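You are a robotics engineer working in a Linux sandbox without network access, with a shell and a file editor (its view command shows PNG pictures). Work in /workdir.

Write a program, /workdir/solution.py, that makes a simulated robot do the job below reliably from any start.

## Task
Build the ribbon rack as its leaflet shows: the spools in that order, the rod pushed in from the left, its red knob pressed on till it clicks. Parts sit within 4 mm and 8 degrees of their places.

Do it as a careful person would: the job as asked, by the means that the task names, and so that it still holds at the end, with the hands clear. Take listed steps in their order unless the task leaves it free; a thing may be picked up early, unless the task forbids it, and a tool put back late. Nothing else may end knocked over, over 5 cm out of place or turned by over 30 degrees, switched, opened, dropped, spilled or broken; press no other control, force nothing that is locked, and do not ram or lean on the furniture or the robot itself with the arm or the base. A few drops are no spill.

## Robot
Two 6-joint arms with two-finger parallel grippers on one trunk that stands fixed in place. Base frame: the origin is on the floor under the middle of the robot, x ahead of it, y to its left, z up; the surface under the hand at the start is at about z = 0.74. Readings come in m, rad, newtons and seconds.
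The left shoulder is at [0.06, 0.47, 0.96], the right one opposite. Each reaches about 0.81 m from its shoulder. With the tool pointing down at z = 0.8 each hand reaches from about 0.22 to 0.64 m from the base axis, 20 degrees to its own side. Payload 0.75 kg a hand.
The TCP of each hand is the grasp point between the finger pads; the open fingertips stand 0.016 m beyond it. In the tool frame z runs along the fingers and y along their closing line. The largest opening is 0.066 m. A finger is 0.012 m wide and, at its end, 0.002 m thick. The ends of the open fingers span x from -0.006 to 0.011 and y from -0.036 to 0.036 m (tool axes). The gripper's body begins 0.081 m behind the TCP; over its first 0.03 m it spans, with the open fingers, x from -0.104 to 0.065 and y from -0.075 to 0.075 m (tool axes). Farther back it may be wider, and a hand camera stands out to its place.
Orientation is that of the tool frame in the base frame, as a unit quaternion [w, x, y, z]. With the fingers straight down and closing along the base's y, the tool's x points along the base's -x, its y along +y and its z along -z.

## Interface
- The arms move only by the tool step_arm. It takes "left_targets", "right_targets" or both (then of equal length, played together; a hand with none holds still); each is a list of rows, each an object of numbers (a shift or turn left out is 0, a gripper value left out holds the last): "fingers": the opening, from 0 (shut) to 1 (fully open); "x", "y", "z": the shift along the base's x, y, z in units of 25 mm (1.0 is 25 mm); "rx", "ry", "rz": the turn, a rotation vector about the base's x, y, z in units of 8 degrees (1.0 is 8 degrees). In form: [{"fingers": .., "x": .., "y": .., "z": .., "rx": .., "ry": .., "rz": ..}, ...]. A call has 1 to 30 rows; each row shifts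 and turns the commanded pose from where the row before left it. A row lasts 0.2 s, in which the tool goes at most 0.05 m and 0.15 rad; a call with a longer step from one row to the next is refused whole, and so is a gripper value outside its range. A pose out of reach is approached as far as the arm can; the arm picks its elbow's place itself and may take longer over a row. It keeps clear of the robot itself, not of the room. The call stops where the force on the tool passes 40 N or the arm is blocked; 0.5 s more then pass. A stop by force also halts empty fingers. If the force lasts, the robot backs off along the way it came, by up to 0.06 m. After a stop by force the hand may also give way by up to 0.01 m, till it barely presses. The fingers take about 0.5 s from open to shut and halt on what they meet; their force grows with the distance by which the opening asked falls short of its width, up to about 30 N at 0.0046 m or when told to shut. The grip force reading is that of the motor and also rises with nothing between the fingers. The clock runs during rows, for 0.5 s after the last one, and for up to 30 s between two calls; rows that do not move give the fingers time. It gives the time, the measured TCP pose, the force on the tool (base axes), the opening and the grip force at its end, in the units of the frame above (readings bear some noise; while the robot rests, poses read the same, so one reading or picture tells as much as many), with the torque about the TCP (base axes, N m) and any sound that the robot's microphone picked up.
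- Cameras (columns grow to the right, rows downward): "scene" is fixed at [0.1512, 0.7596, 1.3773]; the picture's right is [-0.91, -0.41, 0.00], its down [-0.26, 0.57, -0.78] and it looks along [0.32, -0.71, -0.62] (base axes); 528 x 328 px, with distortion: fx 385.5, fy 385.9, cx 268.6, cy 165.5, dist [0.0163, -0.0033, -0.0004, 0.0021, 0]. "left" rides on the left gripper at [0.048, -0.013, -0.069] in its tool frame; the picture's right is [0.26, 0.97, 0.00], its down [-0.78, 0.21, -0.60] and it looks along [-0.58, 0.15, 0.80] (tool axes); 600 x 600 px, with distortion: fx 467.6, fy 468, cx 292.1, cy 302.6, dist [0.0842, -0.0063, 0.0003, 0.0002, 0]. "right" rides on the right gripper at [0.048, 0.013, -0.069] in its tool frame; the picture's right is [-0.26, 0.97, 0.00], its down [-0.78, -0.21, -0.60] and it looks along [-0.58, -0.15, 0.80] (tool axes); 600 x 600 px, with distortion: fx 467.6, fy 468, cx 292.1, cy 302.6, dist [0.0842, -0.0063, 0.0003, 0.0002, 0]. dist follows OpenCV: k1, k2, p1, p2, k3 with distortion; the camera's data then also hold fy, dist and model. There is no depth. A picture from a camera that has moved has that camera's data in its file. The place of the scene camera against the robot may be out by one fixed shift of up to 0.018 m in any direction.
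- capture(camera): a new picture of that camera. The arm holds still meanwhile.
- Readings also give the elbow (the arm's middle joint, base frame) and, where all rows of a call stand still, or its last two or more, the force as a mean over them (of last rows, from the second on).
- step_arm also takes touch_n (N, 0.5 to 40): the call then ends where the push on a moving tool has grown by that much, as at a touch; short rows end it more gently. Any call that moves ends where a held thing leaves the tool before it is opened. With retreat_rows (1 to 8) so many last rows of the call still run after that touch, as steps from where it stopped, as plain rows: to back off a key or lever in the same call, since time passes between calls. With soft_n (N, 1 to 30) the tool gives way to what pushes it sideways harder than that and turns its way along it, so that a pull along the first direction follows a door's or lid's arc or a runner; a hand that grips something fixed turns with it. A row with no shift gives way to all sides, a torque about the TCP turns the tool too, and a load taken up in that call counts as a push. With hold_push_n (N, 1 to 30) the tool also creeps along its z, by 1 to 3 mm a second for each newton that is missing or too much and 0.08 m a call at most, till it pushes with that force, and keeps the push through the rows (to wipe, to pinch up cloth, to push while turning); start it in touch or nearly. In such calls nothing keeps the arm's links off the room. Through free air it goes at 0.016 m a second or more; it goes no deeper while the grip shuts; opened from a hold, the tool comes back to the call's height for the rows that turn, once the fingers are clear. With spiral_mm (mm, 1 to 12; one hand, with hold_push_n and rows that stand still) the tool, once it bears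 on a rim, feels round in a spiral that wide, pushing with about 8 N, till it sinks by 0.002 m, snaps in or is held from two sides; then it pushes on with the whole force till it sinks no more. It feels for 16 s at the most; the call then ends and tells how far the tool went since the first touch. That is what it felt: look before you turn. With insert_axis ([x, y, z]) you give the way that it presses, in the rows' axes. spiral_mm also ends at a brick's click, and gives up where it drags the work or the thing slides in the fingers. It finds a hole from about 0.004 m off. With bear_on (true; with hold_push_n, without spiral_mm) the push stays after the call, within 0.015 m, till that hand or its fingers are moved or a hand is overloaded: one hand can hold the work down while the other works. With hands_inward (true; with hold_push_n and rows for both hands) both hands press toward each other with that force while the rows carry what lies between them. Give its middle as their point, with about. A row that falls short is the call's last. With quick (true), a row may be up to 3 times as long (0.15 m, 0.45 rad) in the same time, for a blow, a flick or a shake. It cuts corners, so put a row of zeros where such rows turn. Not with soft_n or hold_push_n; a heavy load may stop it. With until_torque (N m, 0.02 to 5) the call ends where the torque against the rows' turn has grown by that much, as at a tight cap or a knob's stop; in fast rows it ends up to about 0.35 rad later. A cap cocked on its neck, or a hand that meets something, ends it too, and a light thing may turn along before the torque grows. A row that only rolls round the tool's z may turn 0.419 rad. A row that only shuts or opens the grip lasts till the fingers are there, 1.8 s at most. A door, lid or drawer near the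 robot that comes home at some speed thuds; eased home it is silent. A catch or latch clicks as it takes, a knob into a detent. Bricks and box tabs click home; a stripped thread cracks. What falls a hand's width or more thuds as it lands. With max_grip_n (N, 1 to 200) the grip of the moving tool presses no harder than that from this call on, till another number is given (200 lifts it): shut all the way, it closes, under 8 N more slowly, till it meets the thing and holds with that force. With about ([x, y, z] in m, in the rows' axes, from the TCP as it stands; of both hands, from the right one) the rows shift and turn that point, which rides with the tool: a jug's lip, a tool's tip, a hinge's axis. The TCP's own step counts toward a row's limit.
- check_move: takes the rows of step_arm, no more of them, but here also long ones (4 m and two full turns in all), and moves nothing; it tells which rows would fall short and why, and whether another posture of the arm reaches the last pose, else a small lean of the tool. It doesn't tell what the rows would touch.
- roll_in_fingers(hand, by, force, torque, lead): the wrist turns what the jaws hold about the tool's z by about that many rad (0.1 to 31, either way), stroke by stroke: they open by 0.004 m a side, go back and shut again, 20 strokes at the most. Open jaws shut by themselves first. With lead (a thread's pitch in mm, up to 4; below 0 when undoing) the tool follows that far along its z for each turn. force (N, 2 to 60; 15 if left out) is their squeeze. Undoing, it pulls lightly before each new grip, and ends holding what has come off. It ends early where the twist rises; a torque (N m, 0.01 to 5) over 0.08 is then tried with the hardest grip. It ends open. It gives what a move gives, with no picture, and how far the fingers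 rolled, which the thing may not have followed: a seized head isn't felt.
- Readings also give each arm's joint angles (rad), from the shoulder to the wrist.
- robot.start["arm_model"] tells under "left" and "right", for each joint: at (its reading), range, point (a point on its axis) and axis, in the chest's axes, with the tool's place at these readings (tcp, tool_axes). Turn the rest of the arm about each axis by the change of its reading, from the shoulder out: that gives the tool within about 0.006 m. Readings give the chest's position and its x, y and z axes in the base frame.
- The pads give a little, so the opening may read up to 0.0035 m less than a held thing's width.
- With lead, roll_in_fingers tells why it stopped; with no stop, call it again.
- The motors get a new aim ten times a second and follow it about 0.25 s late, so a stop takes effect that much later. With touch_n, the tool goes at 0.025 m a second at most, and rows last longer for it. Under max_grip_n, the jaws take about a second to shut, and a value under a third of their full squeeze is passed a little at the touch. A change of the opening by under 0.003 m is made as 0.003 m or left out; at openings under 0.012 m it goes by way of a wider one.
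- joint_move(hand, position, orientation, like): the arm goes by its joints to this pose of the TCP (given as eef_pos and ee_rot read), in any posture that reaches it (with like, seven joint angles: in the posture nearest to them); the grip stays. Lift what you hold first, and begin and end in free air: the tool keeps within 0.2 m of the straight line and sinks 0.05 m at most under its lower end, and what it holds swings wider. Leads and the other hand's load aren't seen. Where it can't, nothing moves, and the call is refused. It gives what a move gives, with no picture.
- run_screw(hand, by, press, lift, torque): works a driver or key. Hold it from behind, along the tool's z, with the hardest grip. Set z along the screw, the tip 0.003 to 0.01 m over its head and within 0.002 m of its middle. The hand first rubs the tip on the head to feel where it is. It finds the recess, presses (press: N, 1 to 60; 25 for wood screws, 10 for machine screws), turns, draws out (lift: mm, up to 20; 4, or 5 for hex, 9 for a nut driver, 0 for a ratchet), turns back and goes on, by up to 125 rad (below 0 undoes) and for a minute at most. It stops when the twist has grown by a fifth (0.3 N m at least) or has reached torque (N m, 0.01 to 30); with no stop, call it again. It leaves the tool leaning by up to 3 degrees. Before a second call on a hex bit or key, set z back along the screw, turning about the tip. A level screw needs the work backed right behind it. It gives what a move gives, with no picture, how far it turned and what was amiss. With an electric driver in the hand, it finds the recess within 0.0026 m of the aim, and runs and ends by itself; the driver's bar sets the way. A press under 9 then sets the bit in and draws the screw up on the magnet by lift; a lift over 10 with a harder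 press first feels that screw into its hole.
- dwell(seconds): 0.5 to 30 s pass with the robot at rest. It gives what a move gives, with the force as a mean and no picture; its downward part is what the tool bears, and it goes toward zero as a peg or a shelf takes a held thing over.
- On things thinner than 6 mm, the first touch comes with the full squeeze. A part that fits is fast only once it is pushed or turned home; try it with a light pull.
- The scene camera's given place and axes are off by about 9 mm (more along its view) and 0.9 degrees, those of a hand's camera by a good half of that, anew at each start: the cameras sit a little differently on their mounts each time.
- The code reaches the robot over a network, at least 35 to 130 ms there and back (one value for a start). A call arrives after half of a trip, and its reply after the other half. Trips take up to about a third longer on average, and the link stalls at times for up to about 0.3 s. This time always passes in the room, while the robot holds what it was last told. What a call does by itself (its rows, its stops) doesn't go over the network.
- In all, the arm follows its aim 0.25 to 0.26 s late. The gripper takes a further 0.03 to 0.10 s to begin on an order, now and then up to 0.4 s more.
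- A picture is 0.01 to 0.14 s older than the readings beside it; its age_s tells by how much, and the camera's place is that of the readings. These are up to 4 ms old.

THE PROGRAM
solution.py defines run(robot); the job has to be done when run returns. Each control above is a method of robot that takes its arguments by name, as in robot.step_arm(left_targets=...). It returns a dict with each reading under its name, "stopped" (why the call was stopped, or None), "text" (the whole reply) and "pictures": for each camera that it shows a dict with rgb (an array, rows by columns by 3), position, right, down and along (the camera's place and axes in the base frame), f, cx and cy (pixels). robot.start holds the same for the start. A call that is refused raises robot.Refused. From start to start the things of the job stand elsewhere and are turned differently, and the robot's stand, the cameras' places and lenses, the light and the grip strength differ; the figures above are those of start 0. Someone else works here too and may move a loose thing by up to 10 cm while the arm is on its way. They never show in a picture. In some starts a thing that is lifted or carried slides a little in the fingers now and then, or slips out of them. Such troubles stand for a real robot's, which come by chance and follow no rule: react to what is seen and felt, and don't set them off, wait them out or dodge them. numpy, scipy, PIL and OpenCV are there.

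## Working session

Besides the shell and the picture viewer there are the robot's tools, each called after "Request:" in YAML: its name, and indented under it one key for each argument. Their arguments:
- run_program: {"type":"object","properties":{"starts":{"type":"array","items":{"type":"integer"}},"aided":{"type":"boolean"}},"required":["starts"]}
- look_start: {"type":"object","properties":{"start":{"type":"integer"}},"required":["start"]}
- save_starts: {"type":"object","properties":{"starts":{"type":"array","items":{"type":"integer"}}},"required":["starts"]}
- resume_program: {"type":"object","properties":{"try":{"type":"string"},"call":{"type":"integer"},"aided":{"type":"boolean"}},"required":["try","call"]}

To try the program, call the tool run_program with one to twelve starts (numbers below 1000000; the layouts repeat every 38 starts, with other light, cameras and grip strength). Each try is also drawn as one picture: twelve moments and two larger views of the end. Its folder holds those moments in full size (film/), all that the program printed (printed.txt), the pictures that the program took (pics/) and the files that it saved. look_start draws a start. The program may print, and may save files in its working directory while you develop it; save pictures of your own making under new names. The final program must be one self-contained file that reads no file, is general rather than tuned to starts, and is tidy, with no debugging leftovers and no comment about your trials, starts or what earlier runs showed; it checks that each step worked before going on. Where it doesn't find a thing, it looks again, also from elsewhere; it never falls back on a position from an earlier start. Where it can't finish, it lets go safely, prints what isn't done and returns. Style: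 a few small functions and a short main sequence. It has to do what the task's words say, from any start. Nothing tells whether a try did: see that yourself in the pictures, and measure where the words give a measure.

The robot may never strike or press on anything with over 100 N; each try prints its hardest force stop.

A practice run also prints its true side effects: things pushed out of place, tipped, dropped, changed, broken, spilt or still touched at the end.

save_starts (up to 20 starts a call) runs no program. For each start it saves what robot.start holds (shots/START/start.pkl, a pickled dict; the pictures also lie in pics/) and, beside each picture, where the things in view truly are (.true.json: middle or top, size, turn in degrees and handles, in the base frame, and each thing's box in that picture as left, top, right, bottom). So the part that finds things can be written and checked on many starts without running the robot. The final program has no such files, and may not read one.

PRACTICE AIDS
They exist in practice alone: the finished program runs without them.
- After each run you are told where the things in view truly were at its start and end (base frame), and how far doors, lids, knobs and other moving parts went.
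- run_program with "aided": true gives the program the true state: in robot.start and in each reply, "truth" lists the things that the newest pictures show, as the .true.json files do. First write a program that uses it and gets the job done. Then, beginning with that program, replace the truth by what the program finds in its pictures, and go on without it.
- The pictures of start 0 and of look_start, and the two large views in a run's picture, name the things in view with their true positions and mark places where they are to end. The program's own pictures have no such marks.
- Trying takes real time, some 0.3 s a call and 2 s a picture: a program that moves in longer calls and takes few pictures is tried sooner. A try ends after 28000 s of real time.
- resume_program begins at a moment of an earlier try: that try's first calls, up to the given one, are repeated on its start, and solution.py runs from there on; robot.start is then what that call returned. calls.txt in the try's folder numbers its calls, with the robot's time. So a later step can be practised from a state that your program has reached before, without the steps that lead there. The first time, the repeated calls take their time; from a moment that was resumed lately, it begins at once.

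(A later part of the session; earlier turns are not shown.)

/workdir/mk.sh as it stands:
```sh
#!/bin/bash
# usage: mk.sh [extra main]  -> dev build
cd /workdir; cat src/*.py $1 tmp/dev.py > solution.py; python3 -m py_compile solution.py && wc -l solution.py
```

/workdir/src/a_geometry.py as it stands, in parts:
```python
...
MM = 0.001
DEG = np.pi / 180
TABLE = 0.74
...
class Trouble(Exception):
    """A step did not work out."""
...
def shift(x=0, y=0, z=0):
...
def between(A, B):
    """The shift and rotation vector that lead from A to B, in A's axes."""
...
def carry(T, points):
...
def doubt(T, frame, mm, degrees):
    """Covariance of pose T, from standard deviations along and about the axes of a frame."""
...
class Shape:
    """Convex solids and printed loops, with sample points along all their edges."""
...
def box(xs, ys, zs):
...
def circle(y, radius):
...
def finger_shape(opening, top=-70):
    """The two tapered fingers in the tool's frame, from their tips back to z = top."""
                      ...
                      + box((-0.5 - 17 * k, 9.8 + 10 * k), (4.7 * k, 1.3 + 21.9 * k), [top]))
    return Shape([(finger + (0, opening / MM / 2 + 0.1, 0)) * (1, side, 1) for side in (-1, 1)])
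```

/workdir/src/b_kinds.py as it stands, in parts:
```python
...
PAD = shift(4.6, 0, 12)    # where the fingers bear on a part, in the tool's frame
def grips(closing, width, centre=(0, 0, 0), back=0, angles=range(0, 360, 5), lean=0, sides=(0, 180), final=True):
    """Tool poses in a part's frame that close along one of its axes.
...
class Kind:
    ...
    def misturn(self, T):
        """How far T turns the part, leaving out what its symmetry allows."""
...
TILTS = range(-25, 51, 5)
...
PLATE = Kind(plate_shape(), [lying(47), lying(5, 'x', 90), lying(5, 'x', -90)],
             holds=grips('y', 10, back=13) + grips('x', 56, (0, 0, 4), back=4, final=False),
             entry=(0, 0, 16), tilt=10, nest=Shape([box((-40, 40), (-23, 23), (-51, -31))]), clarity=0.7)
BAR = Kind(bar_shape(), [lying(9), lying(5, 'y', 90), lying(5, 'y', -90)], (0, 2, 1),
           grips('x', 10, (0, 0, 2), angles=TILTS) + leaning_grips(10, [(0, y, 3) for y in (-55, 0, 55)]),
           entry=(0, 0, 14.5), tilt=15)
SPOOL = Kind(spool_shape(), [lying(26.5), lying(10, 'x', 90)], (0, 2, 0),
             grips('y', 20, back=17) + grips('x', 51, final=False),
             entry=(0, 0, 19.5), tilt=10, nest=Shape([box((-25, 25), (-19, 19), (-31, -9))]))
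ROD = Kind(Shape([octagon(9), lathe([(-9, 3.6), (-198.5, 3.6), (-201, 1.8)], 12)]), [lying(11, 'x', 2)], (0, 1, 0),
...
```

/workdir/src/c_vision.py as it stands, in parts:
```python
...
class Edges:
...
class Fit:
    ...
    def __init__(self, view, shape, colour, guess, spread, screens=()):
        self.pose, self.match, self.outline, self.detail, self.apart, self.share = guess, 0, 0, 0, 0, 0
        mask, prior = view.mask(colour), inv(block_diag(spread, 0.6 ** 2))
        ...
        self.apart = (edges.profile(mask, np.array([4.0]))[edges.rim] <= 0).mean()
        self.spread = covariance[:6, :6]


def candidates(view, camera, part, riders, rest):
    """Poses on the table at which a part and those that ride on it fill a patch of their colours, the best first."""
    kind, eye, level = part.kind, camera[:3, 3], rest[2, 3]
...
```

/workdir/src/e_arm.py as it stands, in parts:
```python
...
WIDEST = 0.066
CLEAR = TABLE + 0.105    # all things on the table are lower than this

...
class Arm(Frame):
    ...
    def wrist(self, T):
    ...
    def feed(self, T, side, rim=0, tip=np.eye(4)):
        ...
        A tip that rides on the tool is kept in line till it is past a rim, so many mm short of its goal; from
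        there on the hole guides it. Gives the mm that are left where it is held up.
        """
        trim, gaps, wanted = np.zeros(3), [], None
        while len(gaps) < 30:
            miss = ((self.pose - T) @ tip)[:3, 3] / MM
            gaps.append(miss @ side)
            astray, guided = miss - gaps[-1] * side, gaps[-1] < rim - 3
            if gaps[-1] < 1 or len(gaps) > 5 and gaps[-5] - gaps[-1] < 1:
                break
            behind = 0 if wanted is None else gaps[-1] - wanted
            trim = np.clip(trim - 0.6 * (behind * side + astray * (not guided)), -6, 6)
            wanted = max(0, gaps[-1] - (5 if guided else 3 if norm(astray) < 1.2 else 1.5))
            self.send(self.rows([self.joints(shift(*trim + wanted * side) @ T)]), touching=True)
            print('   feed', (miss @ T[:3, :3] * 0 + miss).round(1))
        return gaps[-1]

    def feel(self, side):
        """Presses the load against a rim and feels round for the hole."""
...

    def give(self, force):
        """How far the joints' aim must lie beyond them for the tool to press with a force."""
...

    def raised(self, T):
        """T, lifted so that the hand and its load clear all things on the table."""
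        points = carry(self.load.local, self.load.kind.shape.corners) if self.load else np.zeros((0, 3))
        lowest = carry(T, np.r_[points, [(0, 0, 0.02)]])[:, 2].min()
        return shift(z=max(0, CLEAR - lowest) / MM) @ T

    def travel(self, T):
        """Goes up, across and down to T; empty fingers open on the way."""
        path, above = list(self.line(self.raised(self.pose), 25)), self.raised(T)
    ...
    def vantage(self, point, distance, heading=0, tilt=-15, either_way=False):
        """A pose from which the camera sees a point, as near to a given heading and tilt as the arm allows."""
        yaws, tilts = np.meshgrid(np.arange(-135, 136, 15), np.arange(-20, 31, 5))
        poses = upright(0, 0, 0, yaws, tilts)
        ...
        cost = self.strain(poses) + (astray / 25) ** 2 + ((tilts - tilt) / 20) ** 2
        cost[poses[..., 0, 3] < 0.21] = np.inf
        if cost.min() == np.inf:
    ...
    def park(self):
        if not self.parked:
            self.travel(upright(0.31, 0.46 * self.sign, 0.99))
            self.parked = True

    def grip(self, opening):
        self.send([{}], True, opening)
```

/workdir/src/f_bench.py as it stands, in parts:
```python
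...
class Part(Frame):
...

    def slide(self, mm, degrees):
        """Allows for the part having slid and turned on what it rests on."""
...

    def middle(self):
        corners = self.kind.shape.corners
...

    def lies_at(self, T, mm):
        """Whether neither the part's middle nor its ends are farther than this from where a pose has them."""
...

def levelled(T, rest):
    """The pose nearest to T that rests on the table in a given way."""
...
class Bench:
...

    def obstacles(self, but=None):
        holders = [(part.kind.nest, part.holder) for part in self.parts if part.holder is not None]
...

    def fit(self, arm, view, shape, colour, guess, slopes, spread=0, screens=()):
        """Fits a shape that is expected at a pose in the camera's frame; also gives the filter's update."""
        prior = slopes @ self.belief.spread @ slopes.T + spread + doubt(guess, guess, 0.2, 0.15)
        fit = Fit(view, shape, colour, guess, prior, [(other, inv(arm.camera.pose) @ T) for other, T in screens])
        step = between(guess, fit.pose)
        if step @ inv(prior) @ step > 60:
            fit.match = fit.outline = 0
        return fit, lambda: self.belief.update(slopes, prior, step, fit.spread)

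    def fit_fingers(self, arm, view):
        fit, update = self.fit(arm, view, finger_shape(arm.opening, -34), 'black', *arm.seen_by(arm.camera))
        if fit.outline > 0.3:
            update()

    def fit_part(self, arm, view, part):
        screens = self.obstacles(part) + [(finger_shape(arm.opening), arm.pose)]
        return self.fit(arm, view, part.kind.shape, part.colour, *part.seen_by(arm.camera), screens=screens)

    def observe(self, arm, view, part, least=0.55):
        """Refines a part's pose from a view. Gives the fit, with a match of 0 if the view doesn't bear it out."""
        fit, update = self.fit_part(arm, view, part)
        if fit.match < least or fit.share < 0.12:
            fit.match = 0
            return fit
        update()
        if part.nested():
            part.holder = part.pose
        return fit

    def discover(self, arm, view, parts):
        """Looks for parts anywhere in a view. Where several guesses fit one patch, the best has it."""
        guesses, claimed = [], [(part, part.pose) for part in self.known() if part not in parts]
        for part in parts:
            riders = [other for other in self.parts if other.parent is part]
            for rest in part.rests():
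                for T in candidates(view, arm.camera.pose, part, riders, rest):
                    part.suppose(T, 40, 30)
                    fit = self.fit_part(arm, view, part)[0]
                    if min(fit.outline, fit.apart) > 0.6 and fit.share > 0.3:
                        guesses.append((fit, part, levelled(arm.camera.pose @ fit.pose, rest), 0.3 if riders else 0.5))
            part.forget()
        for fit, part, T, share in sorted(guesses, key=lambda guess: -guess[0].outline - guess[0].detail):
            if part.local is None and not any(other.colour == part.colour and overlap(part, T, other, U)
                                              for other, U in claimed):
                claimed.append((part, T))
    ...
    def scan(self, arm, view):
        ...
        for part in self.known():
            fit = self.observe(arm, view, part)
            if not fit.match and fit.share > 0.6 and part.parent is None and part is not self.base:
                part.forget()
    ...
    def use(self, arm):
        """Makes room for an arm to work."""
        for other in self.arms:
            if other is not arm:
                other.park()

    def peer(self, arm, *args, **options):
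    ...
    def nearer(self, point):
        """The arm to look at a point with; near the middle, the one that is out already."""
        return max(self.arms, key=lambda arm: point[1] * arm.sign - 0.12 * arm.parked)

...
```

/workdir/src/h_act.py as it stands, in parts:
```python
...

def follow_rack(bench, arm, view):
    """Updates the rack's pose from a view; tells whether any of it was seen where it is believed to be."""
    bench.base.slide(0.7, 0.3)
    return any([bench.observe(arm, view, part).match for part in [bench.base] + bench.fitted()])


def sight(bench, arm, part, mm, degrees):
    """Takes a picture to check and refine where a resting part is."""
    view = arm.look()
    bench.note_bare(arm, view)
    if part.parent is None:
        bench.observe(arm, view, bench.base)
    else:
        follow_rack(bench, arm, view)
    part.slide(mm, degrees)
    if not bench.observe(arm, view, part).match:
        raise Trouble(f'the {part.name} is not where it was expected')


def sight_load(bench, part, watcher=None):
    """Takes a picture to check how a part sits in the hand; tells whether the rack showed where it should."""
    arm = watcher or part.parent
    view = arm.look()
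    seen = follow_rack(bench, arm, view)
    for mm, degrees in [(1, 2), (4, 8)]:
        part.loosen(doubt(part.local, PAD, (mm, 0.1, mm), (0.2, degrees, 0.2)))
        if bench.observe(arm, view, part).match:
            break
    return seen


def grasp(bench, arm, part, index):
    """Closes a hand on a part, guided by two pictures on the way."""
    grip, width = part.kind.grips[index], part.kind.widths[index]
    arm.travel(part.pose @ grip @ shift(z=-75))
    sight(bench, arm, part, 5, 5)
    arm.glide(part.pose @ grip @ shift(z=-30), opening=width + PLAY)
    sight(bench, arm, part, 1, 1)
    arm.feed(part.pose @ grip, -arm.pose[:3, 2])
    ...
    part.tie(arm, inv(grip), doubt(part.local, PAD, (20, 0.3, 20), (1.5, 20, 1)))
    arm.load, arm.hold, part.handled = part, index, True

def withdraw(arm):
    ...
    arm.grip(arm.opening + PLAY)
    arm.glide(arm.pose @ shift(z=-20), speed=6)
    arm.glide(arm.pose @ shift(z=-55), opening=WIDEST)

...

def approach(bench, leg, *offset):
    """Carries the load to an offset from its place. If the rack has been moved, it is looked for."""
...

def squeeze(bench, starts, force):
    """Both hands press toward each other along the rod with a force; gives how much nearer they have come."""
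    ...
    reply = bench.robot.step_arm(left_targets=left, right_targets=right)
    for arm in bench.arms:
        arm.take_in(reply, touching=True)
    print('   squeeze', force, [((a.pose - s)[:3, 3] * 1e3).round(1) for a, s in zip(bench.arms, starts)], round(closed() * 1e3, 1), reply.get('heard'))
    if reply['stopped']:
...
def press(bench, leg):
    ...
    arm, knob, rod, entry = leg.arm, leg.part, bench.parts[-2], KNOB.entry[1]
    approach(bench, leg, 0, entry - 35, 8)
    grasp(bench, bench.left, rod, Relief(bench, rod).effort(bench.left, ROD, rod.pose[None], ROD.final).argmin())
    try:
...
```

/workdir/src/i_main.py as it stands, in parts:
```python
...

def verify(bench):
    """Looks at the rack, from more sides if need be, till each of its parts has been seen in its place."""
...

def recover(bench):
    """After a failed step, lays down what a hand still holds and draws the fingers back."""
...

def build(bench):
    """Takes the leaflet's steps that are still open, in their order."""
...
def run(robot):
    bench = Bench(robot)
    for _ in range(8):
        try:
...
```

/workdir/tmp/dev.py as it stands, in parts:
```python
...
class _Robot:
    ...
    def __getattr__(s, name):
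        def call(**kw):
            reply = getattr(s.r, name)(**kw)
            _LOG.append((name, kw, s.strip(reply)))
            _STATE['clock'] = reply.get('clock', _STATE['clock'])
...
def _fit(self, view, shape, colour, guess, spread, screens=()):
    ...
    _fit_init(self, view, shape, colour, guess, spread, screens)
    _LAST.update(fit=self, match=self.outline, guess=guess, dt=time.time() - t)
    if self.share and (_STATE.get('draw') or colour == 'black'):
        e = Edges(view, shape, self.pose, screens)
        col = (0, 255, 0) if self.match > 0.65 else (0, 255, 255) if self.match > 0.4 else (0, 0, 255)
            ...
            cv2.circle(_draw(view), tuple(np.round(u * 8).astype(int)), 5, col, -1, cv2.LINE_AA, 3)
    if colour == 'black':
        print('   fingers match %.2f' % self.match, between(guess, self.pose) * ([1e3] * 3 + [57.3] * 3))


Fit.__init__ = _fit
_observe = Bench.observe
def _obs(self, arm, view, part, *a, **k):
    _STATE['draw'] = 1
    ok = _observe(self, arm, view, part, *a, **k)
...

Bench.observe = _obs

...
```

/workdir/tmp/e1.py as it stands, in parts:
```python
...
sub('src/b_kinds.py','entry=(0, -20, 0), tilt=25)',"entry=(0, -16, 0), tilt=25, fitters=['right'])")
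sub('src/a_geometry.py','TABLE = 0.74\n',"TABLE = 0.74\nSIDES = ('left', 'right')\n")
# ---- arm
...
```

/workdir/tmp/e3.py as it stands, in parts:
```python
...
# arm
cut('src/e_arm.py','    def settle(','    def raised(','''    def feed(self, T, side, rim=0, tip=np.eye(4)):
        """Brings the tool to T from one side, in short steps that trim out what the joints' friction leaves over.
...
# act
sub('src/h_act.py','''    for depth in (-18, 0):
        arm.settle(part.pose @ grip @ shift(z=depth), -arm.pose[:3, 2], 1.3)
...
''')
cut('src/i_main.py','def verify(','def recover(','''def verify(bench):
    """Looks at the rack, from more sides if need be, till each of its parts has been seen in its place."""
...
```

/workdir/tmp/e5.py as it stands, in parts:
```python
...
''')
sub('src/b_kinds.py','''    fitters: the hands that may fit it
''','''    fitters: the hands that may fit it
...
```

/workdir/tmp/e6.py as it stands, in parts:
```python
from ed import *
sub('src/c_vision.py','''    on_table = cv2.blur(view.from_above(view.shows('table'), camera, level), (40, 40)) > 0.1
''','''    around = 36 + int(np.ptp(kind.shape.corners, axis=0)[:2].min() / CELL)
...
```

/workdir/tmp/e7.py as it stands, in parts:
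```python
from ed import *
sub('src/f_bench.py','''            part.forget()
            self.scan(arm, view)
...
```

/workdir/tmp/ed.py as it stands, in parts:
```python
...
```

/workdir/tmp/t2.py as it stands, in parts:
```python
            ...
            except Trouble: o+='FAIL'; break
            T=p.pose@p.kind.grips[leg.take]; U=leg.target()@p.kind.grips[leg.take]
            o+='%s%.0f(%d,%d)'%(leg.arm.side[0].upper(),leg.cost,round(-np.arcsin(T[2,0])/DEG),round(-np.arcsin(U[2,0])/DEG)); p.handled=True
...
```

View /workdir/start0/pics/000_scene.png

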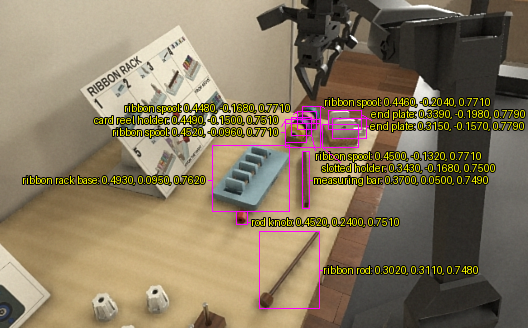

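```bash
cd /workdir/tmp; ls ../shots | tr '\n' ' '; sed -i 's/leg.target()/leg.goal()/' t2.py; time python3 t2.py "range(38)" 2>&1 | cut -c1-220
```

```text
0 1 10 11 12 13 14 15 16 17 18 19 2 20 21 22 23 24 25 26 27 28 29 3 30 31 32 33 34 35 36 37 4 5 6 7 8 9 900001 900002 900003 900004 900005 900006 900007 900008 900009 900010 900011 900012 0 left:R3(10,10)L0(10,10) righ:R5(10,10)L2(30,30) meas:L0(15,15) pink:R5(10,10)L0(10,10) yell:R3(10,10)L0(10,10) teal:R5(10,10)L2(10,10) purp:R5(10,10)L2(10,10) rod:L2(23,25) knob:L5(25,25)R2(35,35) 11s
1 left:R4(10,10)L1(25,25) righ:R0(5,5) meas:R0(15,15) pink:R5(10,10) yell:R0(10,10) teal:R2(10,10) purp:R1(10,10) rod:L5(33,35) knob:L5(20,20)R2(25,25) 6s
2 left:R3(10,10)L0(10,10) righ:R1(25,25) meas:L1(0,0) pink:R5(10,10)L0(10,10) yell:R3(15,15)L0(10,10) teal:R4(10,10)L1(10,10) purp:R4(10,10) rod:L3(23,25) knob:L6(25,25)R2(25,25) 6s
3 left:R3(10,10)L0(15,15) righ:R0(10,10) meas:L0(20,20) pink:R6(-5,-5)L2(10,10) yell:R2(10,10) teal:R3(10,10) purp:R2(10,10) rod:L2(23,25) knob:L5(25,25)R2(25,25) 5s
4 left:R3(10,10)L0(10,10) righ:R0(10,10) meas:R0(15,15) pink:R5(10,10)L0(10,10) yell:R1(10,10) teal:R2(10,10) purp:R1(10,10) rod:L2(23,25) knob:L5(25,25)R2(25,25) 4s
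5 left:R3(10,10)L0(10,10) righ:R0(10,10) meas:L0(15,15) pink:R5(10,10)L0(10,10) yell:R3(10,10) teal:R3(10,10) purp:R2(10,10) rod:L7(12,12)L2(23,25) knob:R2(25,25) 2s
6 left:R2(30,30) righ:R0(5,5) meas:R0(15,15) pink:R4(10,10) yell:R0(10,10) teal:R1(10,10) purp:R1(10,10) rod:L6(8,8)L2(23,25) knob:R2(25,25) 1s
7 left:R4(10,10)L1(25,25) righ:R0(10,10) meas:R3(30,30) pink:R5(10,10) yell:R0(10,10) teal:R2(10,10) purp:R1(10,10) rod:L4(13,15) knob:R2(20,20) 5s
8 left:R2(20,20) righ:R0(5,5) meas:R0(15,15) pink:R2(25,25) yell:R0(10,10) teal:R0(10,10) purp:R0(10,10) rod:L9(-2,-2)L2(23,25) knob:L5(20,20)R2(25,25) 2s
9 left:L2(25,25) righ:L2(35,35) meas:L0(5,5) pink:R5(15,15)L0(10,10) yell:L6(50,50) teal:R4(10,10)L1(10,10) purp:R5(25,25)L1(10,10) rod:L2(23,25) knob:R5(40,40) 9s
10 left:R3(10,10)L0(15,15) righ:R0(10,10) meas:R0(20,20) pink:R7(10,10)L2(10,10) yell:R2(10,10) teal:R3(10,10) purp:R2(10,10) rod:L6(8,8)L2(23,25) knob:R4(40,40) 5s
11 left:R3(10,10)L0(10,10) righ:R1(25,25) meas:L0(10,10) pink:R5(10,10)L0(10,10) yell:R3(20,20)L0(10,10) teal:R4(10,10)L1(10,10) purp:R4(15,15) rod:L3(23,25) knob:L5(25,25)R2(25,25) 7s
12 left:R3(10,10)L0(10,10) righ:R3(35,35) meas:L0(15,15) pink:R3(-5,-5)L0(10,10) yell:R3(10,10)L0(10,10) teal:R5(10,10)L2(10,10) purp:R5(10,10)L2(10,10) rod:L3(28,30) knob:L5(25,25)R2(35,35) 9s
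13 left:R3(10,10)L0(15,15) righ:R0(5,5) meas:R1(5,5) pink:R4(10,10) yell:R0(10,10) teal:R1(10,10) purp:R1(10,10) rod:R6(12,12)L2(23,25) knob:R2(25,25) 1s
14 left:R3(10,10)L0(10,10) righ:R0(10,10) meas:L0(15,15) pink:R3(10,10)L0(10,10) yell:R1(10,10) teal:R2(10,10) purp:R1(10,10) rod:L5(33,35) knob:R2(25,25) 4s
15 left:R3(10,10)L0(10,10) righ:R3(10,10)L0(10,10) meas:L0(15,15) pink:R5(10,10)L0(10,10) yell:L1(25,25) teal:R4(10,10)L1(10,10) purp:L2(40,40) rod:L3(23,25) knob:L5(25,25)R2(30,30) 5s
16 left:R3(5,5)L0(10,10) righ:R0(5,5) meas:R0(20,20) pink:R3(20,20) yell:R0(10,10) teal:R1(10,10) purp:R0(10,10) rod:L7(8,8)L2(23,25) knob:L5(25,25)R2(25,25) 2s
17 left:R3(10,10)L0(15,15) ? meas:R0(20,20) pink:R7(10,10)L2(10,10) yell:R2(10,10) teal:R3(10,10) purp:R2(10,10) rod:L3(28,30) knob:L3(25,25)R0(25,25) 6s
18 left:R3(10,10)L0(10,10) righ:R0(10,10) meas:L0(15,15) pink:R5(10,10)L0(10,10) yell:R1(10,10) teal:R2(10,10) purp:R1(10,10) rod:L2(23,25) knob:L5(25,25)R2(25,25) 4s
19 left:R3(10,10)L0(10,10) righ:R0(5,5) meas:R0(20,20) pink:R3(10,10) yell:R0(10,10) teal:R1(10,10) purp:R0(10,10) rod:L9(2,2)L2(23,25) knob:L5(25,25)R2(25,25) 2s
20 left:R4(10,10)L1(25,25) righ:R0(10,10) meas:R0(15,15) pink:R5(10,10) yell:R0(10,10) teal:R2(10,10) purp:R1(10,10) rod:L5(33,35) knob:L5(25,25)R2(25,25) 6s
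21 left:R3(10,10)L0(10,10) righ:R0(10,10) meas:L0(15,15) pink:R3(-5,-5)L0(10,10) yell:R3(10,10) teal:R3(10,10) purp:R2(10,10) rod:L3(28,30) knob:R5(45,45) 4s
22 left:R3(35,35) righ:R0(5,5) meas:R0(15,15) pink:R4(10,10) yell:R2(45,45) teal:R1(10,10) purp:R1(15,15) rod:L3(28,30) knob:L5(25,25)R2(25,25) 2s
23 left:R3(10,10)L0(10,10) righ:R0(10,10) meas:R0(15,15) pink:R5(10,10)L0(10,10) yell:R1(10,10) teal:R2(10,10) purp:R1(10,10) rod:L2(23,25) knob:R2(20,20) 3s
24 left:R3(10,10)L0(15,15) righ:R0(10,10) meas:R0(20,20) pink:R7(10,10)L2(10,10) yell:R2(10,10) teal:R3(10,10) purp:R2(10,10) rod:L2(23,25) knob:L5(25,25)R2(25,25) 5s
25 left:L0(10,10) righ:L0(10,10) meas:L4(10,10)L0(15,15) pink:R5(10,10)L0(10,10) yell:L1(25,25) teal:R4(10,10)L1(10,10) purp:R4(10,10)L1(10,10) rod:L3(23,25) knob:R2(35,35) 3s
26 left:L3(35,35) righ:R3(35,35) meas:L0(15,15) pink:R5(15,15)L0(10,10) yell:R4(25,25)L0(10,10) teal:R5(15,15)L2(10,10) purp:R6(25,25)L2(10,10) rod:L3(28,30) knob:L5(25,25)R2(35,35) 9s
27 left:L2(25,25) righ:R3(10,10)L0(10,10) meas:L0(15,15) pink:R3(20,20)L0(10,10) yell:L0(25,25) teal:R4(10,10)L1(10,10) purp:L2(35,35) rod:L7(8,8)L2(23,25) knob:L6(20,20)R2(30,30) 5s
28 left:R3(10,10)L0(10,10) righ:R0(15,15) meas:L4(10,10)L0(15,15) pink:R3(25,25)L0(10,10) yell:R3(10,10)L0(10,10) teal:R3(10,10)L0(10,10) purp:R3(10,10) rod:L8(12,12)L2(18,20) knob:L5(20,20)R2(25,25) 4s
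29 left:R3(10,10)L0(10,10) righ:R0(10,10) meas:L0(15,15) pink:R5(10,10)L0(10,10) yell:R3(10,10) teal:R3(10,10) purp:R2(10,10) rod:L6(12,12)L2(23,25) knob:L5(25,25)R2(25,25) 4s
30 left:R3(10,10)L0(10,10) righ:R0(10,10) meas:L0(15,15) pink:R5(10,10)L0(10,10) yell:R3(10,10) teal:R3(10,10) purp:R2(10,10) rod:L7(12,12)L2(23,25) knob:L5(25,25)R2(25,25) 4s
31 left:R3(10,10)L0(15,15) righ:R2(35,35) meas:L0(20,20) pink:R7(10,10)L2(10,10) yell:R4(10,10)L1(10,10) teal:R7(10,10)L4(10,10) purp:R4(10,10) rod:L3(28,30) knob:L6(25,25)R3(35,35) 15s
32 left:L2(30,30) righ:R0(10,10) meas:L4(10,10)R0(15,15) pink:R5(10,10)L0(10,10) yell:R2(10,10) teal:R2(10,10) purp:R1(10,10) rod:L3(28,30) knob:L5(20,20)R2(20,20) 2s
33 left:R3(10,10)L0(10,10) righ:R0(10,10) meas:L2(15,15) pink:R3(0,0)L0(10,10) yell:R2(10,10) teal:R2(10,10) purp:R1(10,10) rod:L3(23,25) knob:L5(20,20)R2(25,25) 2s
34 left:L0(10,10) righ:R1(20,20) meas:L0(15,15) pink:R7(40,40)L0(10,10) yell:L4(40,40) teal:R5(35,35)L1(10,10) purp:FAIL rod:L3(23,25) knob:L5(25,25)R2(25,25) 4s
35 left:R3(10,10)L0(10,10) righ:R0(10,10) meas:L0(15,15) pink:R3(5,5)L0(10,10) yell:R3(10,10) teal:R3(10,10) purp:R2(10,10) rod:L3(23,25) knob:L5(25,25)R2(25,25) 3s
36 left:R3(10,10)L0(10,10) righ:R0(10,10) meas:L0(15,15) pink:R5(10,10)L0(10,10) yell:R3(10,10) teal:R3(10,10) purp:R2(10,10) rod:L7(12,12)L2(23,25) knob:R3(35,35) 2s
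37 left:R3(10,10)L0(15,15) righ:R2(30,30) meas:L1(20,20) pink:R7(10,10)L2(10,10) yell:R4(25,25)L1(10,10) teal:R7(10,10)L4(10,10) purp:R4(15,15) rod:L2(23,25) knob:R3(35,35) 10s
real	3m5.532s
user	2m33.802s
sys	0m31.736s
```

```bash
cd /workdir/tmp; cat fd.py; grep -n -A22 "== put" ../runs/024_start0/log.txt | cut -c1-190 | head -120
```

```text
"""fd.py RUNS: feeds within put, one line each"""
import sys,re
for run in sys.argv[1:]:
    on=False; row=[]
    for l in open(run+'/log.txt'):
        m=re.match(r'\s+== (\w+) #(\d+) t=\d+ (\w+ \w+)?',l)
        if m:
            if row: print('  ',' '.join(row)); row=[]
            on=m.group(1)=='put' and int(m.group(2))<500
            if on: print(run[5:],m.group(2),m.group(3))
        if not on: continue
        m=re.match(r'\s+feed \[(.*)\]',l)
        if m:
            v=[float(x) for x in m.group(1).split()]
            if v[2]<26: row.append('%.0f(%.1f,%.1f)'%(v[2],v[0],v[1]))
        elif row: print('  ',' '.join(row)); row=[]
        if re.match(r'\s*(down|held|not)',l): print('      ',l.strip())
103:   == put #66 t=135 left left end plate tcp [500. 182. 817.] yaw 0 tilt 10 lean -0
104-   ov16 #68 l base             ok m 1.00 d 0.88 sh 0.21 step [ 1.5 -0.8  0.6 -0.1 -0.   0.1] at [488.5  96.8 762.2] yaw 90.0 ERR [-4.5  1.8  0.2] (yaw -90.0 tilt 0)
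105-   ov16 #68 l left end plate   ok m 0.93 d 0.83 sh 0.39 step [ 1.6 -0.2 -0.4 -0.8 -0.5  0.2] at [485.3 179.1 849.8] yaw 89.9 ERR [-4.7  2.1 -0.2] (yaw -90.0 tilt 2)
106-   ov17 #70 l base             ok m 1.00 d 0.92 sh 0.27 step [ 0.   0.1 -0.2  0.   0.1  0. ] at [488.5  96.8 762.2] yaw 90.1 ERR [-4.5  1.8  0.2] (yaw -90.0 tilt 0)
107-   ov17 #70 l left end plate   ok m 0.94 d 0.81 sh 0.43 step [ 0.1  0.1 -0.4 -0.2  0.5  0.1] at [482.2 182.9 811.1] yaw 90.5 ERR [-4.8  1.9  0.1] (yaw -90.0 tilt 0)
108-   feed [ 0.5  1.3 33.8]
109-   feed [-0.1 -1.6 31.7]
110-   feed [-1.2 -0.9 28.5]
111-   feed [-1.3 -0.4 28. ]
112-   feed [-0.1  0.7 25.5]
113-   feed [ 0.4  0.5 22.8]
114-   feed [ 1.1  0.  20. ]
115-   feed [ 1.4  0.1 17. ]
116-   feed [-0.6 -0.2 15.6]
117-   feed [-0.1 -0.2 14.4]
118-   feed [-0.4 -0.2  8.5]
119-   feed [-0.4 -0.1  3.2]
120-   feed [-0.  -0.1  1.6]
121-   feed [ 0.  -0.1  1.6]
122-   feed [ 0.1 -0.2  1.6]
123-   feed [ 0.2 -0.2  1.5]
124-   ov18 #87 l base             ok m 1.00 d 0.90 sh 0.25 step [ 0.   0.1  0.2  0.   0.  -0. ] at [488.5  96.9 762.3] yaw 90.1 ERR [-4.5  1.9  0.3] (yaw -90.0 tilt 0)
125-   ov18 #87 l left end plate   ok m 0.95 d 0.74 sh 0.29 step [-0.1 -0.1  0.3  0.1  0.2 -0.1] at [482.2 181.3 779.1] yaw 89.9 ERR [-4.8  1.3  0.1] (yaw -90.0 tilt 1)
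--
184:   == put #146 t=236 left right end plate tcp [493.  11. 817.] yaw 0 tilt 30 lean -0
185-   ov27 #148 l base             ok m 1.00 d 0.90 sh 0.15 step [ 1.2 -0.5  0.4 -0.1 -0.   0.1] at [488.7  95.8 762.3] yaw 90.0 ERR [-4.3  0.8  0.3] (yaw -90.0 tilt 0)
186-   ov27 #148 l right end plate  ok m 0.92 d 0.90 sh 0.40 step [ 0.8  0.2 -0.2  0.6 -0.4  0.1] at [484.    8.8 852.4] yaw 90.2 ERR [-3.   0.8 -0.6] (yaw -89.0 tilt 1)
187-   ov28 #150 l base             ok m 0.92 d 0.89 sh 0.22 step [-0.3  0.1  0.2 -0.1  0.1 -0. ] at [488.5  95.9 762.3] yaw 90.0 ERR [-4.5  0.9  0.3] (yaw -90.0 tilt 0)
188-   ov28 #150 l right end plate  ok m 0.93 d 0.91 sh 0.40 step [ 0.3  0.   0.1  0.  -0.7 -0. ] at [483.5  10.1 812.4] yaw 89.9 ERR [-2.5  1.1 -0.6] (yaw -90.0 tilt 0)
189-   feed [ 1.4 -0.8 35.2]
190-   feed [-1.3 -0.1 33.1]
191-   feed [-1.6  0.4 32.9]
192-   feed [-1.5  1.9 26.6]
193-   feed [-0.4  1.  23.6]
194-   feed [ 0.3  0.3 19.6]
195-   feed [ 1.3 -0.4 18.4]
196-   feed [ 0.7  0.7 16. ]
197-   feed [ 1.2  0.3 15.8]
198-   feed [ 0.9 -0.2 15.2]
199-   feed [ 1.2 -0.2 14.8]
200-   feed [ 1.6  0.3 11.8]
201-   feed [1.4 0.2 6.8]
202-   feed [1.6 0.4 1.7]
203-   feed [1.7 0.3 1.3]
204-   feed [1.7 0.3 1.2]
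205-   feed [1.8 0.2 1.2]
206-   ov29 #168 l base             ok m 1.00 d 0.95 sh 0.30 step [-0.1  0.  -0.3  0.   0.1  0. ] at [488.5  95.8 762.3] yaw 90.0 ERR [-4.5  0.8  0.3] (yaw -90.0 tilt 0)
```

```bash
cd /workdir/tmp; rm -rf src_v2; cp -r ../src src_v2; cat > e8.py <<'EOF'
from ed import *
# deeper grips
sub('src/b_kinds.py', "holds=grips('y', 10, back=13) +", "holds=grips('y', 10, (-14, 0, 2)) +")
sub('src/b_kinds.py', "grips('x', 10, (0, 0, 2), angles=TILTS)", "grips('x', 10, (0, 0, -1), angles=TILTS)")
sub('src/b_kinds.py', "grips('y', 20, back=17)", "grips('y', 20, back=14)")
sub('src/a_geometry.py', '''    return Shape([(finger + (0, opening / MM / 2 + 0.1, 0)) * (1, side, 1) for side in (-1, 1)])
''', '''    return Shape([(finger + (0, opening / MM / 2 + 0.1, 0)) * (1, side, 1) for side in (-1, 1)])


def hand_shape():
    """What stands behind the fingers: their rail, the two camera mounts and the wrist."""
    return Shape([box((-35, 35), (-75, 75), (-65, -111)), box((-104, 0), (-25, 25), (-85, -111)),
                  box((0, 70), (-32, 32), (-55, -111)), box((-35, 35), (-35, 35), (-111, -230))], gap=20)
''')
# arm
cut('src/e_arm.py', "        trim, gaps, wanted = np.zeros(3), [], None", "    def give(self", '''        trim, gaps, wanted = np.zeros(3), [], None
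        while len(gaps) < 36:
            miss = ((self.pose - T) @ tip)[:3, 3] / MM
            gap = miss @ side
            gaps.append(gap)
            astray, guided, behind = miss - gap * side, gap < rim - 3, 0 if wanted is None else gap - wanted
            if gap < 1 or len(gaps) > 5 and gaps[-5] - gap < 1 <= behind:
                break
            trim = np.clip(trim - 0.5 * (behind * side + astray * (not guided)), -6, 6)
            in_line = norm(astray) < 0.8 + 0.03 * len(gaps)
            wanted = max(gap - (5 if guided else 3 if in_line else 2), rim if gap > rim - 1 and not in_line else 0)
            self.send(self.rows([self.joints(shift(*trim + wanted * side) @ T)]), touching=True)
            print('   feed', miss.round(1))

''')
sub('src/e_arm.py', "there on the hole guides it. Gives the mm that are left where it is held up.", "there on the hole guides it. The feed ends early where the tool is held up.")
cut('src/e_arm.py', "    def raised(self", "    def travel(self", '''    def raised(self, T):
        """T, lifted so that the hand and its load clear all things on the table, even if the load sags."""
        load = carry(self.load.local, self.load.kind.shape.corners) if self.load else np.zeros((0, 3))
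        points = carry(T, np.r_[load, [(0, 0, 0.02)]])
        lowest = (points[:, 2] - 0.25 * norm(points[:, :2] - T[:2, 3], axis=1)).min()
        return shift(z=max(0, CLEAR - lowest) / MM) @ T

''')
cut('src/e_arm.py', "        yaws, tilts = np.meshgrid", "        cost[poses[..., 0, 3] < 0.21]", '''        yaws, tilts, farther = np.meshgrid(np.arange(-135, 136, 15), np.arange(-20, 31, 5), [1, 1.15, 1.3, 1.5])
        poses = upright(0, 0, 0, yaws, tilts)
        ray = distance * farther[..., None, None] * (0, -0.08, 1)
        poses[..., :3, 3] = point - carry(poses @ self.camera.local, ray)[..., 0, :]
        poses[..., 2, 3] = np.maximum(poses[..., 2, 3], CLEAR + 0.02)
        astray = (yaws - heading + 90) % 180 - 90 if either_way else yaws - heading
        cost = self.strain(poses) + (astray / 25) ** 2 + ((tilts - tilt) / 20) ** 2 + 20 * (farther - 1)
''')
# parts
cut('src/f_bench.py', "    def slide(self", "    def middle(self", '''    def stir(self, mm, degrees):
        """Allows for the part having moved: between the fingers, in the rack or on the table."""
        if isinstance(self.parent, Arm):
            self.loosen(doubt(self.local, PAD, (mm, mm / 20, mm), (degrees / 10, degrees, degrees / 10)))
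        elif self.parent:
            self.loosen(doubt(self.local, self.local, mm, degrees))
        else:
            self.loosen(doubt(self.local, pose(self.local[:3, 3]), (mm, mm, 0), (0, 0, degrees)))

''')
cut('src/f_bench.py', "    def lies_at(self", "def levelled", '''    def height_over(self, T):
        """How many mm the part's higher end stands over where a pose has it."""
        miss = inv(T) @ self.pose
        return (miss[2, 3] + (miss[2, 1] * self.kind.shape.corners[:, 1]).max()) / MM

    def lies_at(self, T):
        miss = inv(T) @ self.pose
        return max(norm(miss[:2, 3]) / MM, self.height_over(T)) < 3.2 and self.kind.misturn(miss) < 7 * DEG


''')
cut('src/f_bench.py', "        step = between(guess, fit.pose)", "    def discover(self", '''        step = between(guess, fit.pose)
        fit.surprise = step @ inv(prior) @ step
        if fit.surprise > 60:
            fit.match = fit.outline = 0
        return fit, lambda: self.belief.update(slopes, prior, step, fit.spread)

    def fit_fingers(self, arm, view):
        fit, update = self.fit(arm, view, finger_shape(arm.opening, -34), 'black', *arm.seen_by(arm.camera))
        if fit.outline > 0.3:
            update()

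    def fit_part(self, arm, view, part):
        screens = self.obstacles(part) + [(arm.fingers(), arm.pose)]
        for other in self.active(but=arm):
            screens += [(other.fingers(), other.pose), (HAND_SHAPE, other.pose)]
        return self.fit(arm, view, part.kind.shape, part.colour, *part.seen_by(arm.camera), screens=screens)

    def observe(self, arm, view, part, least=0.55, loose=None):
        """Refines a part's pose from a view. Gives the fit, with a match of 0 if the view doesn't bear it out.

        If the view is better explained by a jolt to a loose thing (the part, or what it rides on), that is believed.
        """
        fit, update = self.fit_part(arm, view, part)
        if loose and fit.share > 0.12 and fit.merit() < 0.75:
            spread = self.belief.spread.copy()
            loose.stir(6, 6)
            jolted = self.fit_part(arm, view, part)
            if jolted[0].match > least and jolted[0].merit() > fit.merit() + 0.15:
                fit, update = jolted
                print('   jolt', loose.name)
            else:
                self.belief.spread = spread
        if fit.match < least or fit.share < 0.12:
            fit.match = 0
            return fit
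        update()
        if part.nested():
            part.holder = part.pose
        return fit

''')
sub('src/f_bench.py', "    def fit(self, arm, view, shape, colour, guess, slopes, spread=0, screens=()):", "    def fit(self, arm, view, shape, colour, guess, slopes, screens=()):")
sub('src/f_bench.py', "slopes.T + spread + doubt(guess", "slopes.T + doubt(guess")
sub('src/f_bench.py', '''    def obstacles(self, but=None):''', '''    def active(self, but=None):
        return [arm for arm in self.arms if arm is not but and not arm.parked]

    def obstacles(self, but=None):''')
sub('src/f_bench.py', '''        for other in self.arms:
            if other is not arm:
                other.park()
''', '''        for other in self.active(but=arm):
            other.park()
''')
sub('src/e_arm.py', '''        if not self.parked:
            self.travel(upright(0.31, 0.46 * self.sign, 0.99))
            self.parked = True
''', '''        self.travel(upright(0.31, 0.46 * self.sign, 0.99))
        self.parked = True
''')
sub('src/e_arm.py', '''    def grip(self, opening):''', '''    def fingers(self):
        return finger_shape(self.opening)

    def grip(self, opening):''')
sub('src/e_arm.py', "CLEAR = TABLE + 0.105 ", "HAND_SHAPE = hand_shape()\nCLEAR = TABLE + 0.105 ")
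sub('src/f_bench.py', '''        """The arm to look at a point with; near the middle, the one that is out already."""
        return max(self.arms, key=lambda arm: point[1] * arm.sign - 0.12 * arm.parked)''', '''        """The empty hand to look at a point with; near the middle, the one that is out already."""
        return max(self.arms, key=lambda arm: (not arm.load, point[1] * arm.sign - 0.12 * arm.parked))''')
sub('src/f_bench.py', '''            fit = self.observe(arm, view, part)
            if not fit.match and fit.share > 0.6''', '''            fit = self.observe(arm, view, part, loose=None if part.parent else part)
            if not fit.match and fit.share > 0.6''')
sub('src/c_vision.py', "self.pose, self.match, self.outline, self.detail, self.apart, self.share = guess, 0, 0, 0, 0, 0",
    "self.pose = guess\n        self.match = self.outline = self.detail = self.apart = self.share = self.surprise = 0")
sub('src/c_vision.py', '''        self.spread = covariance[:6, :6]
''', '''        self.spread = covariance[:6, :6]

    def merit(self):
        return self.match - self.surprise / 100
''')
# handling
cut('src/h_act.py', "def follow_rack", "def grasp", '''def follow_rack(bench, arm, view):
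    """Updates the rack's pose from a view; tells whether any of it was seen where it is believed to be."""
    base, seen = bench.base, False
    for part in [part for part in bench.known() if base in (part, part.parent)]:
        part.stir(*((0.7, 0.3) if part is base else (0.2, 0.3)))
        seen |= bench.observe(arm, view, part, loose=None if seen else base).match > 0
    return seen


def sight(bench, arm, part, mm, degrees, least=0.45):
    """Takes a picture to check and refine where a resting part is."""
    view = arm.look()
    bench.note_bare(arm, view)
    follow_rack(bench, arm, view)
    part.stir(mm, degrees)
    if not bench.observe(arm, view, part, least, loose=part).match:
        raise Trouble(f'the {part.name} is not where it was expected')


def sight_load(bench, part):
    """Checks how a part sits in the hand: first with the other hand's camera, if that watches, then with its own.

    Tells whether the part and whether the rack showed.
    """
    part.stir(1, 1.5)
    load = rack = False
    for arm in [arm for arm in bench.active() if not arm.load] + [part.parent]:
        view = arm.look()
        rack |= follow_rack(bench, arm, view)
        load |= bench.observe(arm, view, part, 0.45, loose=None if load else part).match > 0
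    return load, rack


''')
sub('src/h_act.py', '''shift(z=-30), opening=width + PLAY)
    sight(bench, arm, part, 1, 1)''', '''shift(z=-34), opening=width + PLAY)
    sight(bench, arm, part, 1, 1, least=0.35)''')
sub('src/h_act.py', '''    arm.glide(arm.pose @ shift(z=-20), speed=6)
    arm.glide(arm.pose @ shift(z=-55), opening=WIDEST)''', '''    arm.glide(arm.pose @ shift(z=-30), speed=6)
    arm.glide(arm.pose @ shift(z=-45), opening=WIDEST)''')
cut('src/h_act.py', "def approach(", "def squeeze(", '''def watch(bench, leg, y=0):
    """Turns the idle hand's camera on the load's way, y mm left of its place."""
    arm = bench.right if leg.arm is bench.left else bench.left
    arm.travel(arm.vantage((leg.goal() @ shift(y=y, z=15))[:3, 3], 0.34, -50 * arm.sign, tilt=15))


def approach(bench, leg, aside=0, watched=0):
    """Carries the load till it hovers over its place, or so many mm left of it. A moved rack is looked for."""
    for _ in range(3):
        bench.use(leg.arm)
        leg.arm.travel(leg.arm.raised(leg.tool(y=aside)))
        watch(bench, leg, watched)
        load, rack = sight_load(bench, leg.part)
        if not load or leg.arm.strain(leg.tool()) == np.inf:
            raise Trouble(f'the {leg.part.name} has slipped in the fingers')
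        if rack:
            return
        bench.locate(bench.base)
    raise Trouble('the rack is not where it was expected')


# ---------------------------------------------------------------- fitting

def put(bench, leg):
    """Lowers a plate, the bar or a spool into its place. Once inside it is not drawn out, lest it lift the rack."""
    arm, part, rim = leg.arm, leg.part, leg.part.kind.entry[2]
    approach(bench, leg)
    for _ in range(5):
        arm.glide(leg.tool(z=rim + 14), speed=10)
        sight_load(bench, part)
        for _ in range(3):
            arm.feed(leg.tool(z=-2), leg.goal()[:3, 2], rim + 2, part.local)
            sight_load(bench, part)
            height = part.height_over(leg.goal())
            print('   down', leg.miss().round(1), round(height, 1))
            if not 3 < height < rim - 4:
                break
        if height < rim - 4:
            return leave(bench, part)
        print('on rim', part.name, leg.miss().round(1))
    arm.glide(leg.tool(z=rim + 14), speed=10)
    raise Trouble(f'the {part.name} does not go into its place')


def advance(bench, leg, out):
    """Pushes the rod on through one hole, till its head is so many mm out. A tip that catches shoves the rack."""
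    for rise in (0.5, -1, 2):
        leg.arm.glide(leg.tool(y=out, z=rise), speed=5)
        bench.base.stir(2, 0.5)
        sight_load(bench, leg.part)
        print('   out', out, leg.miss().round(1), _err(bench.base))
        if leg.miss()[1] < out + 6:
            return
        print('rod caught', out, leg.miss().round(1))
        leg.arm.glide(leg.tool(y=out + 20), speed=5)
    raise Trouble('the rod catches on its way')


def thread(bench, leg):
    """Pushes the rod in from the left, hole by hole, while the other hand's camera watches."""
    arm, rod, entry = leg.arm, leg.part, ROD.entry[1]
    approach(bench, leg, entry + 32, watched=40)
    for gap, rise in [(32, 10), (18, 0)]:
        arm.glide(leg.tool(y=entry + gap, z=rise))
        sight_load(bench, rod)
    arm.feed(leg.tool(y=entry - 4, z=0.5), leg.goal()[:3, 1], 6, rod.local @ shift(y=-201))
    print('   entry', (between(leg.goal(), rod.pose @ shift(y=-201)) * ([1e3] * 3 + [57.3] * 3)).round(1))
    try:
        for out in (180, 154):
            advance(bench, leg, out)
        watch(bench, leg, -80)
        for out in (118, 82, 46, 10, -1):
            advance(bench, leg, out)
    except Trouble:
        arm.glide(leg.tool(y=entry + 15), speed=6)
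        raise
    leave(bench, rod)


''')
sub('src/h_act.py', '''    approach(bench, leg, 0, entry - 35, 8)
''', '''    approach(bench, leg, entry - 35)
    arm.glide(leg.tool(y=entry - 35, z=8))
''')
cut('src/i_main.py', "def verify", "def recover", '''def rack_views(bench):
    """Pictures of the rack: from where the hands are, then from other sides."""
    for arm in bench.active():
        yield arm, arm.look()
    for arm, aside, heading in [(None, 0, 0), (bench.left, 0.05, -60), (bench.right, -0.05, 60), (None, 0, -30)]:
        point = bench.base.middle() + (0, aside, 0)
        arm = arm or bench.nearer(point)
        yield arm, bench.peer(arm, point, 0.27, heading)


def verify(bench):
    """Looks at the rack till its newest part has been seen in its place, and no other out of it."""
    base, doubtful, seen = bench.base, bench.fitted(), set()
    base.stir(2, 1)
    for arm, view in rack_views(bench):
        base.stir(0.7, 0.3)
        fit = bench.observe(arm, view, base, loose=base)
        if not fit.match:
            if fit.share > 0.3:
                bench.locate(base)
            continue
        for part in doubtful:
            part.stir(1, 1.5)
            fit = bench.observe(arm, view, part, loose=part)
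            if fit.match:
                seen.add(part)
                print('   lies', part.name, (between(base.pose @ part.place, part.pose) * ([1e3] * 3 + [57.3] * 3)).round(1))
            if fit.match or fit.share > 0.5:
                part.seated = bool(fit.match) and part.lies_at(base.pose @ part.place)
        doubtful = [part for part in doubtful if not part.seated]
        if not doubtful:
            return
    for part in set(doubtful) - seen:
        part.forget()
    raise Trouble('not in place: ' + ', '.join(part.name for part in doubtful))


''')
sub('src/i_main.py', "    for _ in range(8):", "    for _ in range(10):")
sub('src/i_main.py', '''    for arm in bench.arms:
        with suppress(Trouble):
            arm.park()''', '''    for arm in bench.active():
        with suppress(Trouble):
            arm.park()''')
sub('src/h_act.py', "    arm.load, arm.hold, part.handled = part, index, True", "    arm.load, arm.hold, part.handled, part.seated = part, index, True, False")
# dev
sub('tmp/dev.py', "    _LAST.update(fit=self, match=self.outline, guess=guess, dt=time.time() - t)\n", "    _LAST.update(fit=self, match=self.outline, guess=guess, dt=time.time() - t)\n    self.m0, self.guess, self.args = self.match, guess, (view, shape, self.pose, screens)\n")
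cut('tmp/dev.py', "    if self.share and (_STATE.get('draw')", "Fit.__init__ = _fit", '''    if colour == 'black':
        print('   fingers match %.2f' % self.match, between(guess, self.pose) * ([1e3] * 3 + [57.3] * 3))


''')
cut('tmp/dev.py', "    _STATE['draw'] = 1", "Bench.observe = _obs", '''    f = _observe(self, arm, view, part, *a, **k)
    if f.share:
        col = (0, 255, 0) if f.match > 0.65 else (0, 255, 255) if f.match else (0, 0, 255)
        for u in Edges(*f.args).pixels:
            cv2.circle(_draw(view), tuple(np.round(u * 8).astype(int)), 5, col, -1, cv2.LINE_AA, 3)
        view.tag += f'{part.name.split()[0]}:{f.m0:.2f} '
        print('   ov%d #%d %s %-16s %s m %.2f d %.2f sh %.2f su %.0f step %s %s' % (_STATE['n'], view.n, arm.side[0], part.name, 'ok' if f.match else 'NO', f.m0, f.detail, f.share, f.surprise,
              (between(f.guess, f.pose) * ([1e3] * 3 + [57.3] * 3)).round(1), _err(part)))
    return f


''')
sub('tmp/dev.py', "            reply = getattr(s.r, name)(**kw)\n", "            if _STATE['clock'] > globals().get('LIMIT', 1700):\n                raise SystemError('dev time limit')\n            reply = getattr(s.r, name)(**kw)\n")
EOF
python3 e8.py && cd .. && ./mk.sh && grep -n "slide\|lies_at\|\.feel\|\.park()" src/*.py; cat tmp/replay.py
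```

```text
1669 solution.py
src/f_bench.py:46:        """Takes it that the part rests at T, give or take a slide and a turn."""
src/f_bench.py:63:    def lies_at(self, T):
src/f_bench.py:187:            other.park()
src/i_main.py:33:                part.seated = bool(fit.match) and part.lies_at(base.pose @ part.place)
src/i_main.py:78:            arm.park()
"""replay.py RUN [solution]: runs the program on the recorded replies, in /workdir/tmp/rp"""
import sys,pickle,cv2,os,glob,importlib.util,numpy as np
class Refused(Exception): pass
class End(BaseException): pass
def dec(r):
    r=dict(r); r['pictures']={c:{**p,'rgb':cv2.imdecode(p['rgb'],1)} for c,p in r.get('pictures',{}).items()}; return r
class R:
    Refused=Refused
    def __init__(s,L): s.L=L; s.i=0; s.start=dec(L[0][2])
    def __getattr__(s,name):
        def call(**kw):
            if name=='capture':
                j=s.i+1
                while j<len(s.L) and s.L[j][0]!='capture': j+=1
                if j>=len(s.L): raise End()
                if s.L[j][1]!=kw: print('CAMERA MISMATCH at',j); raise End()
                s.i=j; return dec(s.L[j][2])
            if s.i+1>=len(s.L): raise End()
            if s.L[s.i+1][0]=='capture':
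                j=s.i
                while s.L[j][0]=='capture': j-=1
                return dec(s.L[j][2])
            s.i+=1; return dec(s.L[s.i][2])
        return call
def load(path='/workdir/solution.py'):
    spec=importlib.util.spec_from_file_location('sol',path); m=importlib.util.module_from_spec(spec); spec.loader.exec_module(m); return m
if __name__=='__main__':
    L=pickle.load(open(sys.argv[1]+'/log.pkl','rb'))
    m=load(*map(os.path.abspath,sys.argv[2:3]))
    os.makedirs('/workdir/tmp/rp',exist_ok=True); os.chdir('/workdir/tmp/rp')
    for f in glob.glob('ov_*'): os.remove(f)
    try: m.run(R(L))
    except End: print('end of log')
```

```bash
cd /workdir/tmp; cat > e9.py <<'EOF'
from ed import *
sub('src/h_act.py', "    arm.load, arm.hold, part.handled, part.seated = part, index, True, False", "    arm.load, arm.hold, part.handled = part, index, True")
sub('src/h_act.py', '''        bench.use(leg.arm)
        grasp(bench, leg.arm, part, leg.take)
        leg.arm.glide(shift(z=30) @ leg.arm.pose, speed=8)
''', '''        way_out = part.kind.entry + 12 * unit(part.kind.entry) if part.parent else (0, 0, 30)
        bench.use(leg.arm)
        grasp(bench, leg.arm, part, leg.take)
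        leg.arm.glide(shift(*bench.base.pose[:3, :3] @ way_out) @ leg.arm.pose, speed=8)
''')
sub('src/i_main.py', '''        if not doubtful:
            return
    for part in set(doubtful) - seen:
        part.forget()
    raise Trouble('not in place: ' + ', '.join(part.name for part in doubtful))
''', '''        if not doubtful:
            return
    for part in doubtful:
        print(f'The {part.name} does not sit in its place.')
        if part not in seen:
            part.forget()
''')
cut('src/i_main.py', "def build(", None, '''def next_part(bench):
    """The first part in the leaflet's order that has to be fitted, and isn't pinned in the rack by another."""
    pins = {PLATE: {BAR, ROD}, BAR: set(), SPOOL: {ROD}, ROD: {KNOB}, KNOB: {KNOB}}
    fitted = {part.kind for part in bench.fitted()}
    return next((part for part in bench.parts if not (part.seated or part.parent and pins[part.kind] & fitted)), None)


def run(robot):
    bench = Bench(robot)
    for _ in range(len(STEPS) + 10):
        try:
            if bench.base.local is None:
                bench.survey()
            if bench.fitted():
                verify(bench)
            part = next_part(bench)
            if part is None:
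                break
            {ROD: thread, KNOB: press}.get(part.kind, put)(bench, fetch(bench, part))
        except (Trouble, robot.Refused) as trouble:
            print('Trouble:', trouble)
            recover(bench)
    for arm in bench.active():
        with suppress(Trouble):
            arm.park()
    missing = [part.name for part in bench.parts if not part.seated]
    print('Not fitted: ' + ', '.join(missing) if missing else 'The rack is built.')
''')
EOF
python3 e9.py && cd .. && ./mk.sh && timeout 300 python3 tmp/replay.py runs/024_start0 2>&1 | tail
```

```text
1674 solution.py
Trouble: the left end plate is not where it was expected
CAMERA MISMATCH at 48
calls 51 clock 118.8 real 41 cpu 43
end of log
```

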